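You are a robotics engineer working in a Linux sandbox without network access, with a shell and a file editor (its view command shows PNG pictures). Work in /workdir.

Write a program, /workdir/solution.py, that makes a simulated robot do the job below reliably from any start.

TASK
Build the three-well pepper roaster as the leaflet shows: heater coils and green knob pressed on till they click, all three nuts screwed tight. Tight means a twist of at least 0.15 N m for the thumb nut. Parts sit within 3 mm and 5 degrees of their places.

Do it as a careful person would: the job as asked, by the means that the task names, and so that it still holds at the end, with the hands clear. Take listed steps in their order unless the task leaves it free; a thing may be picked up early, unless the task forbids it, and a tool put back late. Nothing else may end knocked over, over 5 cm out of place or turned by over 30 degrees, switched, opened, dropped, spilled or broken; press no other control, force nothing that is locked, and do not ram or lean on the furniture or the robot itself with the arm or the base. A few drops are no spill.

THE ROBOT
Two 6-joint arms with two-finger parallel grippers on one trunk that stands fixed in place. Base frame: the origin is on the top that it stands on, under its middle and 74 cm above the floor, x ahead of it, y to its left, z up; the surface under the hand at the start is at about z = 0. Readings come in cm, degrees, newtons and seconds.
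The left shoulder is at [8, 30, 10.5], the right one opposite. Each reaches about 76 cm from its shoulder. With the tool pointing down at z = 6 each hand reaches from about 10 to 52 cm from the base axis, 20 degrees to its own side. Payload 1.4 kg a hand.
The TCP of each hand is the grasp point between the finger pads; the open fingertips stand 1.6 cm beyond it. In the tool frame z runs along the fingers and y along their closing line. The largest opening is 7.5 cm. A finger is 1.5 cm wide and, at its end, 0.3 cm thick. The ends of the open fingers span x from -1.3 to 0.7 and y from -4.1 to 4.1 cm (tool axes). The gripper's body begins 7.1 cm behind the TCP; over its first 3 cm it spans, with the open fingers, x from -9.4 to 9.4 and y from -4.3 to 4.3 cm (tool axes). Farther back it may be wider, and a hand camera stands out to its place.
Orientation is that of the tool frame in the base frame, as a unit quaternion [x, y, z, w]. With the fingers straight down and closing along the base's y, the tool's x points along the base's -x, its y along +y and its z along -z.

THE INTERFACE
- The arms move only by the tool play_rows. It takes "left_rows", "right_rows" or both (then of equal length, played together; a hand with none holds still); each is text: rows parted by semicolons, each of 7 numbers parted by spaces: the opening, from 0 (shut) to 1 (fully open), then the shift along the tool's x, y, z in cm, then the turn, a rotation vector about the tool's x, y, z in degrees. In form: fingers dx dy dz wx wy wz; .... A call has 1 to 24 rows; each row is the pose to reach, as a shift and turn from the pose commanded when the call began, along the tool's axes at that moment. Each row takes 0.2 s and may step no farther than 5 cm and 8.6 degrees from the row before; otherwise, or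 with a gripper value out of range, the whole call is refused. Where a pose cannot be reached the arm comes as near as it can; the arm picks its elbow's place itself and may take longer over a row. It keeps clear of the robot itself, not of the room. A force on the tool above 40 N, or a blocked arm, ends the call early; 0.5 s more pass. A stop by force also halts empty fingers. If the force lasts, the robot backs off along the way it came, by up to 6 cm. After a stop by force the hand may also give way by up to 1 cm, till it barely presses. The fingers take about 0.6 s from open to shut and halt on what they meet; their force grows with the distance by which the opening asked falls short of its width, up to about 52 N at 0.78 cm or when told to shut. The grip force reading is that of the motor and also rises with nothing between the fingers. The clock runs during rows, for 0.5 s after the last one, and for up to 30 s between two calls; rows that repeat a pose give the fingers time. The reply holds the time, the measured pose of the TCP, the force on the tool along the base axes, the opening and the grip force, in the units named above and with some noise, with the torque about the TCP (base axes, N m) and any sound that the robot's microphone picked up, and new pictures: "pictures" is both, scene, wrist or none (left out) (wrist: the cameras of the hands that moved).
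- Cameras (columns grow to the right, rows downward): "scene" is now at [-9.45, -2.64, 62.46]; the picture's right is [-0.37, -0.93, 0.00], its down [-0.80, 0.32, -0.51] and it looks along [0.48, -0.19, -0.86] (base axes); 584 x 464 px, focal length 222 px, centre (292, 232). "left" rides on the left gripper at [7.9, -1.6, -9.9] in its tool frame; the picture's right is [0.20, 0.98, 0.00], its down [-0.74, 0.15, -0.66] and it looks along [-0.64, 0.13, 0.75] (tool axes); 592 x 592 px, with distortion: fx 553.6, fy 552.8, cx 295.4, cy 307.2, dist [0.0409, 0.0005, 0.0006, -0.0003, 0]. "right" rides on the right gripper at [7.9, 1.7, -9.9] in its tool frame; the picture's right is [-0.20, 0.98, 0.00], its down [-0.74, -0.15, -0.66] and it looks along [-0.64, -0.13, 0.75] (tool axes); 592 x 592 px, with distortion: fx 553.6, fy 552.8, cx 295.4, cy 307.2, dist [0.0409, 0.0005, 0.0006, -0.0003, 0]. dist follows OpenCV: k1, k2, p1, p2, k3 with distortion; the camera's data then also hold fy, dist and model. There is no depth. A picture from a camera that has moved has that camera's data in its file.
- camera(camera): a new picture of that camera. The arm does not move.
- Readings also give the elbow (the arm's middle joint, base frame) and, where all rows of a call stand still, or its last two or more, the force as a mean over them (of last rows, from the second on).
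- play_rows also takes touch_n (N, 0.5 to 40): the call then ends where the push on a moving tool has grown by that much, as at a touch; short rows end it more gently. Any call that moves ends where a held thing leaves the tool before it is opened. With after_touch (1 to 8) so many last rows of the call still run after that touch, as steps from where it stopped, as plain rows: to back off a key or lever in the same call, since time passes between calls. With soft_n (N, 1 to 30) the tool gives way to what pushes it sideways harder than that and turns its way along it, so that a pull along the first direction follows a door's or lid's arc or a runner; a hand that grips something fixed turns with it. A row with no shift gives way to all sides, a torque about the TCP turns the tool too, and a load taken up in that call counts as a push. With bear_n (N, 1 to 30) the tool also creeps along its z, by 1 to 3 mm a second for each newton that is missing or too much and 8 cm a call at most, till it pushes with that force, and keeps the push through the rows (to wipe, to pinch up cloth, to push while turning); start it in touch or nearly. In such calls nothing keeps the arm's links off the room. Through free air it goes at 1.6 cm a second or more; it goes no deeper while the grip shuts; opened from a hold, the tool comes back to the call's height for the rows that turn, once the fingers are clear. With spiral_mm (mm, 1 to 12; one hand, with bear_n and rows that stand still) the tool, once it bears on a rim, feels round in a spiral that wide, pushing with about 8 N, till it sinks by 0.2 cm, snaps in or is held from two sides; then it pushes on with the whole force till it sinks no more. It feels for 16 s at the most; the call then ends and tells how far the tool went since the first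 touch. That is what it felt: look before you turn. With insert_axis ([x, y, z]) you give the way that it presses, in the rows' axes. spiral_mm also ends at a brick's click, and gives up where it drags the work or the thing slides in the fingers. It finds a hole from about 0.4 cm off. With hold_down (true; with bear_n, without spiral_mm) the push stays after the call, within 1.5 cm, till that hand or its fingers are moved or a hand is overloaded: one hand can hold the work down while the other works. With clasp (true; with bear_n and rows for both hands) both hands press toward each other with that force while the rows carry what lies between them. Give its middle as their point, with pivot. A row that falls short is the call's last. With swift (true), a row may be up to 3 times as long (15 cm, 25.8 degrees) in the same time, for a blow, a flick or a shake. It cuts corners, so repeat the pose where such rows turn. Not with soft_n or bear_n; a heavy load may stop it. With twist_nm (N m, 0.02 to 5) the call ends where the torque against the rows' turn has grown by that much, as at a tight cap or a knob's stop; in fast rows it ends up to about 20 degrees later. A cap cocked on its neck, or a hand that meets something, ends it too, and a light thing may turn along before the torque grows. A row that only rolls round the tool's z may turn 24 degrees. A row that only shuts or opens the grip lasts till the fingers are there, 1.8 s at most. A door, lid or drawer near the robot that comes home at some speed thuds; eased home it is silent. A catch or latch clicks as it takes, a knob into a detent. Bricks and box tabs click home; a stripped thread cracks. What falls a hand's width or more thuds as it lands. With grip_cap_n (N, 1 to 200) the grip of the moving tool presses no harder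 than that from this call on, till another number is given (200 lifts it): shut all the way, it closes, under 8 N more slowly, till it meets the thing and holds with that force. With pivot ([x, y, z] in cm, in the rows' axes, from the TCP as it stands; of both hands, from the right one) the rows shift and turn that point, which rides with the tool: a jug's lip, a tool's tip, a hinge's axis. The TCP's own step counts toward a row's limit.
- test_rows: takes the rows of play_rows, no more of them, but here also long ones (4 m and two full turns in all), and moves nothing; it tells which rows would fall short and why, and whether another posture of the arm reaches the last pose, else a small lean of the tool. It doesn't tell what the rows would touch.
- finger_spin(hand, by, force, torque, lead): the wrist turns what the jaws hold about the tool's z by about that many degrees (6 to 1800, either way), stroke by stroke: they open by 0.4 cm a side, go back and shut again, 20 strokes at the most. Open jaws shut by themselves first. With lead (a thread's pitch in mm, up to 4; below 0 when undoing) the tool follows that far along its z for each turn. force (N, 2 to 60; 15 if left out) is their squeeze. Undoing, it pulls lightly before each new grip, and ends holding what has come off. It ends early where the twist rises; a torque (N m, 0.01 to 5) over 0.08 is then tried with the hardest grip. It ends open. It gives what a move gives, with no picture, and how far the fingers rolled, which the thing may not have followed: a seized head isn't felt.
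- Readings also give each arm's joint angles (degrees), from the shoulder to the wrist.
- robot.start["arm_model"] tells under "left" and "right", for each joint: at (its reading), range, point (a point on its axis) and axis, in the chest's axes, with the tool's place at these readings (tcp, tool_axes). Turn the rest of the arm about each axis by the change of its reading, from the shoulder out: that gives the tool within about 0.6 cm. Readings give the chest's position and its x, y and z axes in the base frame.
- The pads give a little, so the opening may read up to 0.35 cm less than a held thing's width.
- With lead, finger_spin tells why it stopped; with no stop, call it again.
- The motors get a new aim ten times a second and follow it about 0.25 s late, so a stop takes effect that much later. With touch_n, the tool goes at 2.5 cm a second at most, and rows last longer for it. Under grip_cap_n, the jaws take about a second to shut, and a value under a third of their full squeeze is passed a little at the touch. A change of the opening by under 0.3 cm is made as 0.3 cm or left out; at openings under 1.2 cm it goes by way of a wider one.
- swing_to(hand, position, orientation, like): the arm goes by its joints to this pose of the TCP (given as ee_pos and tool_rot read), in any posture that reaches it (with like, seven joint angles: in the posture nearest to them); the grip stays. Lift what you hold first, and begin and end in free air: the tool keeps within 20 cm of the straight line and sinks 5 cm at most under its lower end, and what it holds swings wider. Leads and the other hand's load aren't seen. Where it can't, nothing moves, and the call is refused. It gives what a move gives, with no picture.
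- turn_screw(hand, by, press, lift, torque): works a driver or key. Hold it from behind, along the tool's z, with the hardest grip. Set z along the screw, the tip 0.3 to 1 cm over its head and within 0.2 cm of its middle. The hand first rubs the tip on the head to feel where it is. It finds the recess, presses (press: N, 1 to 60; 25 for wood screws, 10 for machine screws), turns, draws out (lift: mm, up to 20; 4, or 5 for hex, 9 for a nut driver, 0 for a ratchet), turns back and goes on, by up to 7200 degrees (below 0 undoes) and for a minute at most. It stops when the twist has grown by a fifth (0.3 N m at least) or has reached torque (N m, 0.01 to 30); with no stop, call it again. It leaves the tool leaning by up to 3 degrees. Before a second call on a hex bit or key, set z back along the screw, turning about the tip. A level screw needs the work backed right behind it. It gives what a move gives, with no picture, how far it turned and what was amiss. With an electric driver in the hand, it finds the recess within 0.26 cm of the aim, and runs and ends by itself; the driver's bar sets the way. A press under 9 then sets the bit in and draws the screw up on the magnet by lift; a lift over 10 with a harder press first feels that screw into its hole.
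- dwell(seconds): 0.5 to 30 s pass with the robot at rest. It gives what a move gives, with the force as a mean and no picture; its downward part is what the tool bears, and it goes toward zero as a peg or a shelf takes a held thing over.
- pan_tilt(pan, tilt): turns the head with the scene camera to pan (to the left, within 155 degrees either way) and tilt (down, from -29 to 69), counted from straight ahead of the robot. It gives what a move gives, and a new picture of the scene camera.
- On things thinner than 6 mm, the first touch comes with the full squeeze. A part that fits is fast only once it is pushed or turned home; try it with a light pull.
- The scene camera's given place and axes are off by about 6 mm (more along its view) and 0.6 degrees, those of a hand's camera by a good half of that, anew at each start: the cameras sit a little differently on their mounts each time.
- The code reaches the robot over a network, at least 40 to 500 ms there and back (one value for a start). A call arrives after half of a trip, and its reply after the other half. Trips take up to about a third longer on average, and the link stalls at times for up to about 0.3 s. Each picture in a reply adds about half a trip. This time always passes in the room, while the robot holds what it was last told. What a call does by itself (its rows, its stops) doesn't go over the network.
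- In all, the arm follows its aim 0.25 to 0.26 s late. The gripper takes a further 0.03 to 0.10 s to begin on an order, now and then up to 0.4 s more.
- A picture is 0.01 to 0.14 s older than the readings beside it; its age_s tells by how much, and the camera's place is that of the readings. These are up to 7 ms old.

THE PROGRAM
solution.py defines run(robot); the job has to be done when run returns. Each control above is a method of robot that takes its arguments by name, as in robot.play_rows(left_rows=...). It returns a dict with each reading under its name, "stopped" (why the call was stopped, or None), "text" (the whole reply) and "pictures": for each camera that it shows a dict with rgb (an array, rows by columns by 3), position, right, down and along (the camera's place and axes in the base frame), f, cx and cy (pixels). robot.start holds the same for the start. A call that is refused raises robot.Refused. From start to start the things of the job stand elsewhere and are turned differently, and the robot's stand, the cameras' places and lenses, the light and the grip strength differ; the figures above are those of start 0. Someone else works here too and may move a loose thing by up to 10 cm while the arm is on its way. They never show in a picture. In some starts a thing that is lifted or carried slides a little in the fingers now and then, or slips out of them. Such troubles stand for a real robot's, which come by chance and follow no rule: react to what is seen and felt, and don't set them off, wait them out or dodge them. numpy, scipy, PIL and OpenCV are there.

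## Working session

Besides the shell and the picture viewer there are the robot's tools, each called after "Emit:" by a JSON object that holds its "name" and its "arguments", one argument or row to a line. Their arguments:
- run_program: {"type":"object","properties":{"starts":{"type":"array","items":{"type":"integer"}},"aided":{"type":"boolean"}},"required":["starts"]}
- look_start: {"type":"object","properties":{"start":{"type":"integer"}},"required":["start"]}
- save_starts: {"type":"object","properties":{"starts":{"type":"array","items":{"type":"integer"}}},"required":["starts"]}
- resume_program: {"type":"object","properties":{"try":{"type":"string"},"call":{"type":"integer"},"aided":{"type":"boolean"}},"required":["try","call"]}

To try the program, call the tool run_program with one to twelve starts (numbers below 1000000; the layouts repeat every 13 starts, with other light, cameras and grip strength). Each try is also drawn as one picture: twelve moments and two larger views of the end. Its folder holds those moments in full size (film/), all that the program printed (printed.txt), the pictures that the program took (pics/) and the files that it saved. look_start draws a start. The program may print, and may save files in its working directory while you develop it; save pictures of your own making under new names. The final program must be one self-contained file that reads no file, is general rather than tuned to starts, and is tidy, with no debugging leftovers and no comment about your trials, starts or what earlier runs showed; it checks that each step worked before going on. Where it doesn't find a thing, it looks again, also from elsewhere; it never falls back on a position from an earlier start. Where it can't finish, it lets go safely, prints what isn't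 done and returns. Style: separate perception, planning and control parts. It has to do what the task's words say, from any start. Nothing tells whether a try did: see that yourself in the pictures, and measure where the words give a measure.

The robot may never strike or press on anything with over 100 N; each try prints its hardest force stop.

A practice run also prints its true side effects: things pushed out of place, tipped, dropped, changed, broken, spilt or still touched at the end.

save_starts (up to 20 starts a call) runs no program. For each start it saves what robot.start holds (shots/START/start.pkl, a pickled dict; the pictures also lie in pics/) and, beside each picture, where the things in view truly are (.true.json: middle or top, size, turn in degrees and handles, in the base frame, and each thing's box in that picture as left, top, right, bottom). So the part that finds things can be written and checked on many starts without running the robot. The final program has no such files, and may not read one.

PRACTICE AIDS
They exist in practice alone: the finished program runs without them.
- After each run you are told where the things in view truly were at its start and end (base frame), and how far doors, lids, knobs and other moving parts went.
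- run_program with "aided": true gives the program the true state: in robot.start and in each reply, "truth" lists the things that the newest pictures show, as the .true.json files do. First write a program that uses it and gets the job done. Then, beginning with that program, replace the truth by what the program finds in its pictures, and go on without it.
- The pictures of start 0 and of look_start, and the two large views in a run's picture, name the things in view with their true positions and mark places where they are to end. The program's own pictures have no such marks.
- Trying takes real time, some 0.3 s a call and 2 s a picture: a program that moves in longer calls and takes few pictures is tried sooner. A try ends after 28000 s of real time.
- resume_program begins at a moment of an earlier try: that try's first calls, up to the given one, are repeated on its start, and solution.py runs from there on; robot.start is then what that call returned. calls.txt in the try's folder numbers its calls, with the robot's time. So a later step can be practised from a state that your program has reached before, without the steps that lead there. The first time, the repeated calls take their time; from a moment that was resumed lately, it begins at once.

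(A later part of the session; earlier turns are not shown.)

View /tmp/m1.png

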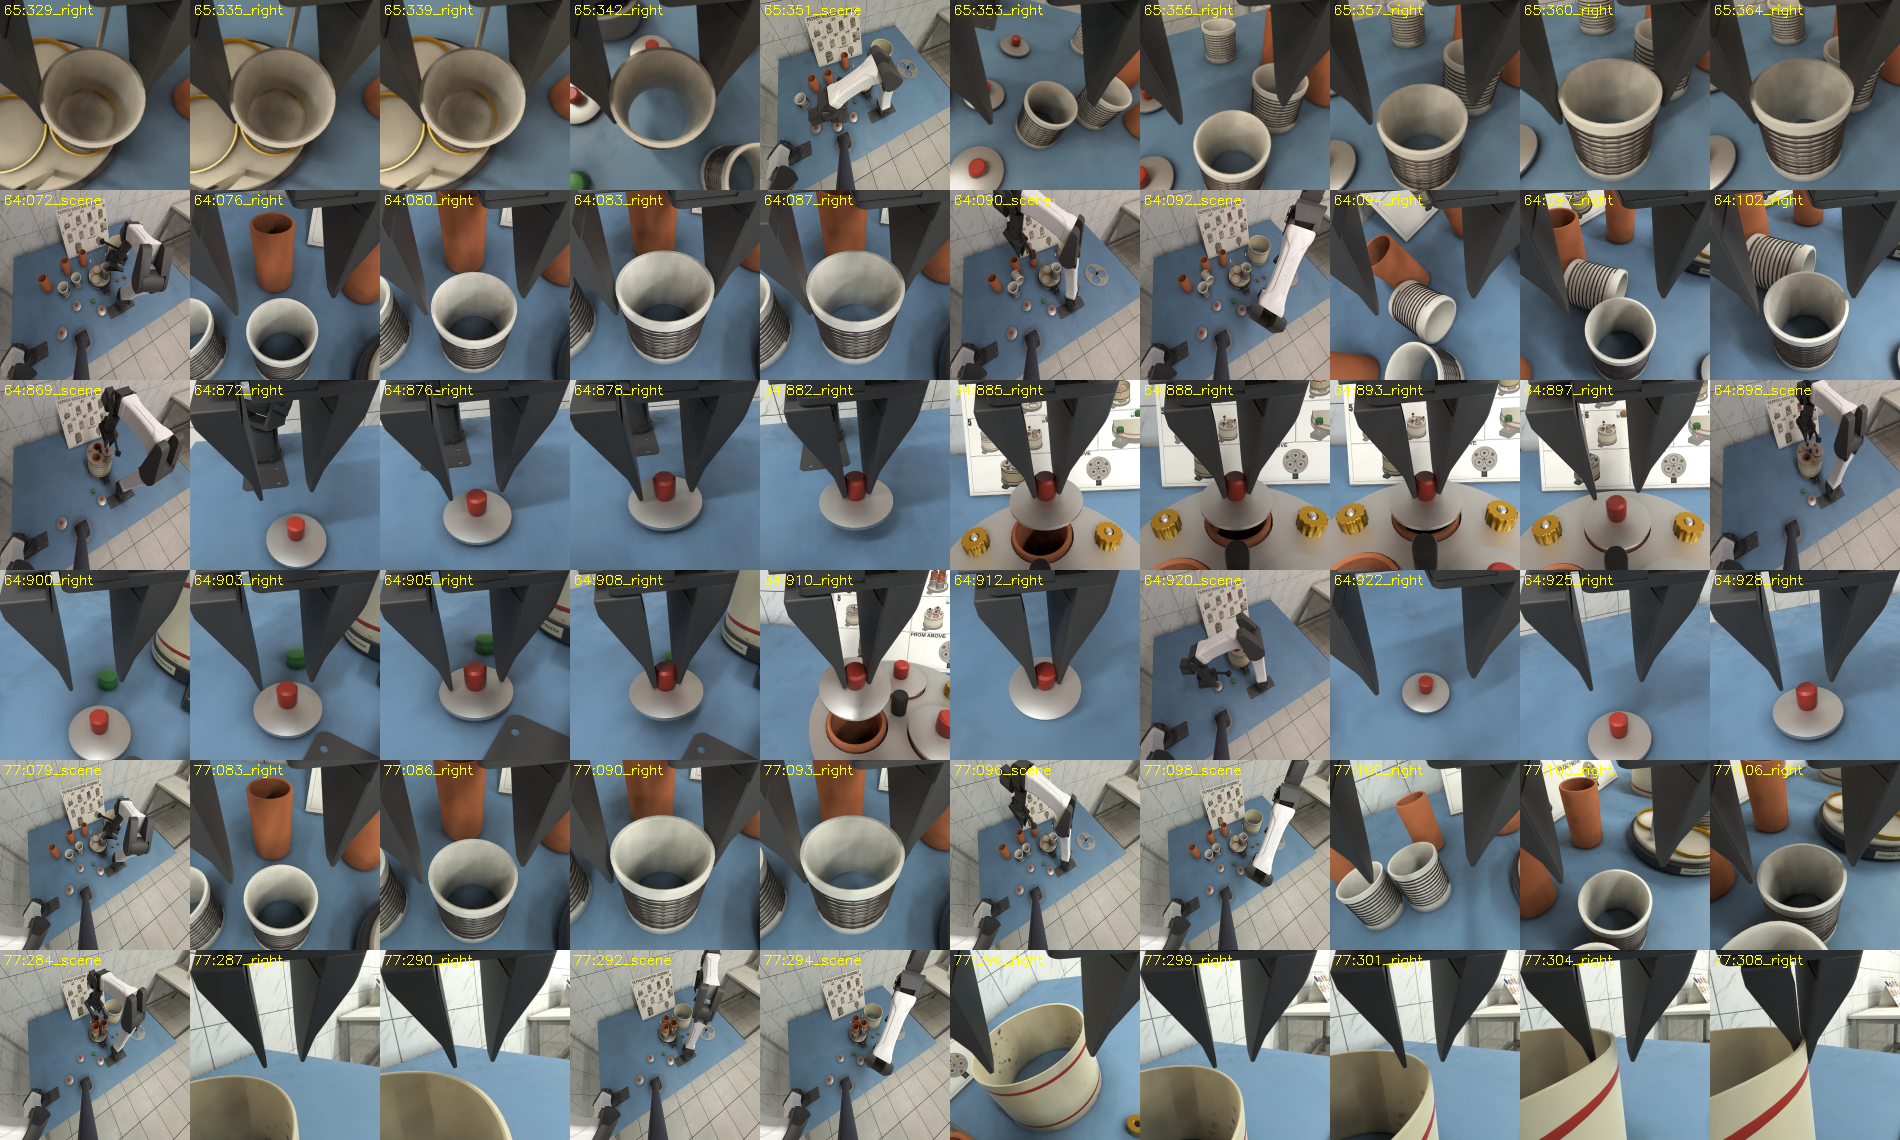

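Emit:
{"name": "look_start", "arguments": {
  "start": 29
}}

```text
start 29: the simulator could not run this start; take another
```

Emit:
{"name": "look_start", "arguments": {
  "start": 31
}}

```text
time_s: 0.0
left_ee_pos: [39.81, 29.46, 12.54]
left_tool_rot: [-0.002, 1.0, -0.005, -0.005]
left_contact_force: [0.5, -0.2, -0.4]
left_moment: [0.03, 0.02, 0.0]
left_finger_gap: 7.5
left_grasp_force: 0.0
left_joint angles: [0.5, 25.4, 0.0, 73.4, 81.8, 89.4, 0.7]
left_elbow: [19.3, 29.89, 34.3]
right_ee_pos: [39.85, -29.41, 13.21]
right_tool_rot: [0.002, 1.0, 0.005, 0.005]
right_contact_force: [-0.4, 0.7, 0.4]
right_moment: [0.01, -0.05, 0.01]
right_finger_gap: 7.5
right_grasp_force: 0.2
right_joint angles: [0.6, 24.4, 0.0, 73.1, 81.8, 89.4, 0.8]
right_elbow: [18.89, -29.88, 34.5]
chest position: [0.0, -0.0, 10.5]
chest axes: [[1.0, 0.0, 0.0], [0.0, 1.0, 0.0], [0.0, 0.0, 1.0]]
head pan, tilt: [-11.9, 60.0]
pictures: runs/052_start31/pics/000_scene.png, runs/052_start31/pics/000_right.png, runs/052_start31/pics/000_left.png
```

```bash
cd /workdir; cmp solution.py runs/050_start82/solution.py && echo "solution.py is the tested one"; grep -n "^import\|^from" solution.py; grep -c "print(" solution.py
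```

```text
solution.py is the tested one
6:from functools import partial
7:from itertools import chain, islice, permutations, product, takewhile, tee
9:import cv2
10:import numpy as np
11:from scipy import ndimage
12:from scipy.linalg import block_diag
13:from scipy.spatial import ConvexHull
14:from scipy.spatial.distance import cdist
15:from scipy.spatial.transform import Rotation
4
```

View /workdir/runs/052_start31/pics/000_scene.png

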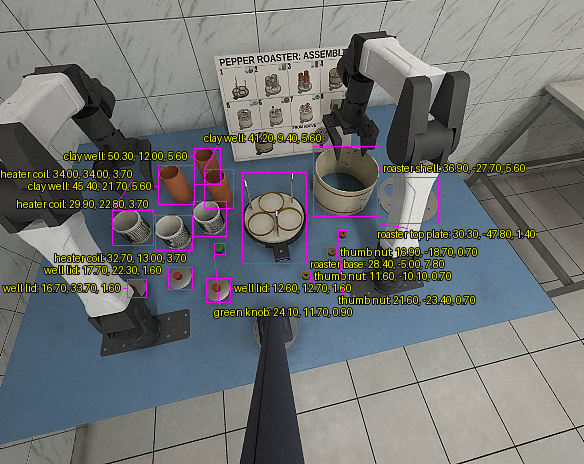

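```bash
cd /workdir/runs; nproc; for d in 050_start* 049_start*; do echo $d $(stat -c '%y' $d/solution.py | cut -c12-19) $(ls -tr $d/pics/*.png | head -1 | xargs stat -c '%y' | cut -c12-19) $(ls -t $d/pics/*.png | head -1 | xargs stat -c '%y' | cut -c12-19) $(stat -c '%y' $d/film.png | cut -c12-19); done
```

```text
2
050_start64 07:50:08 00:00:00 00:00:00 00:00:00
050_start65 07:50:08 00:00:00 00:00:00 00:00:00
050_start67 07:50:41 00:00:00 00:00:00 00:00:00
050_start72 07:50:42 00:00:00 00:00:00 00:00:00
050_start73 07:51:09 00:00:00 00:00:00 00:00:00
050_start74 07:51:11 00:00:00 00:00:00 00:00:00
050_start75 07:50:41 00:00:00 00:00:00 00:00:00
050_start76 07:50:09 00:00:00 00:00:00 00:00:00
050_start77 07:50:09 00:00:00 00:00:00 00:00:00
050_start79 07:50:38 00:00:00 00:00:00 00:00:00
050_start80 07:51:12 00:00:00 00:00:00 00:00:00
050_start82 07:51:13 00:00:00 00:00:00 00:00:00
049_start0 06:51:43 00:00:00 00:00:00 00:00:00
049_start11 06:51:44 00:00:00 00:00:00 00:00:00
049_start7 06:51:41 00:00:00 00:00:00 00:00:00
```

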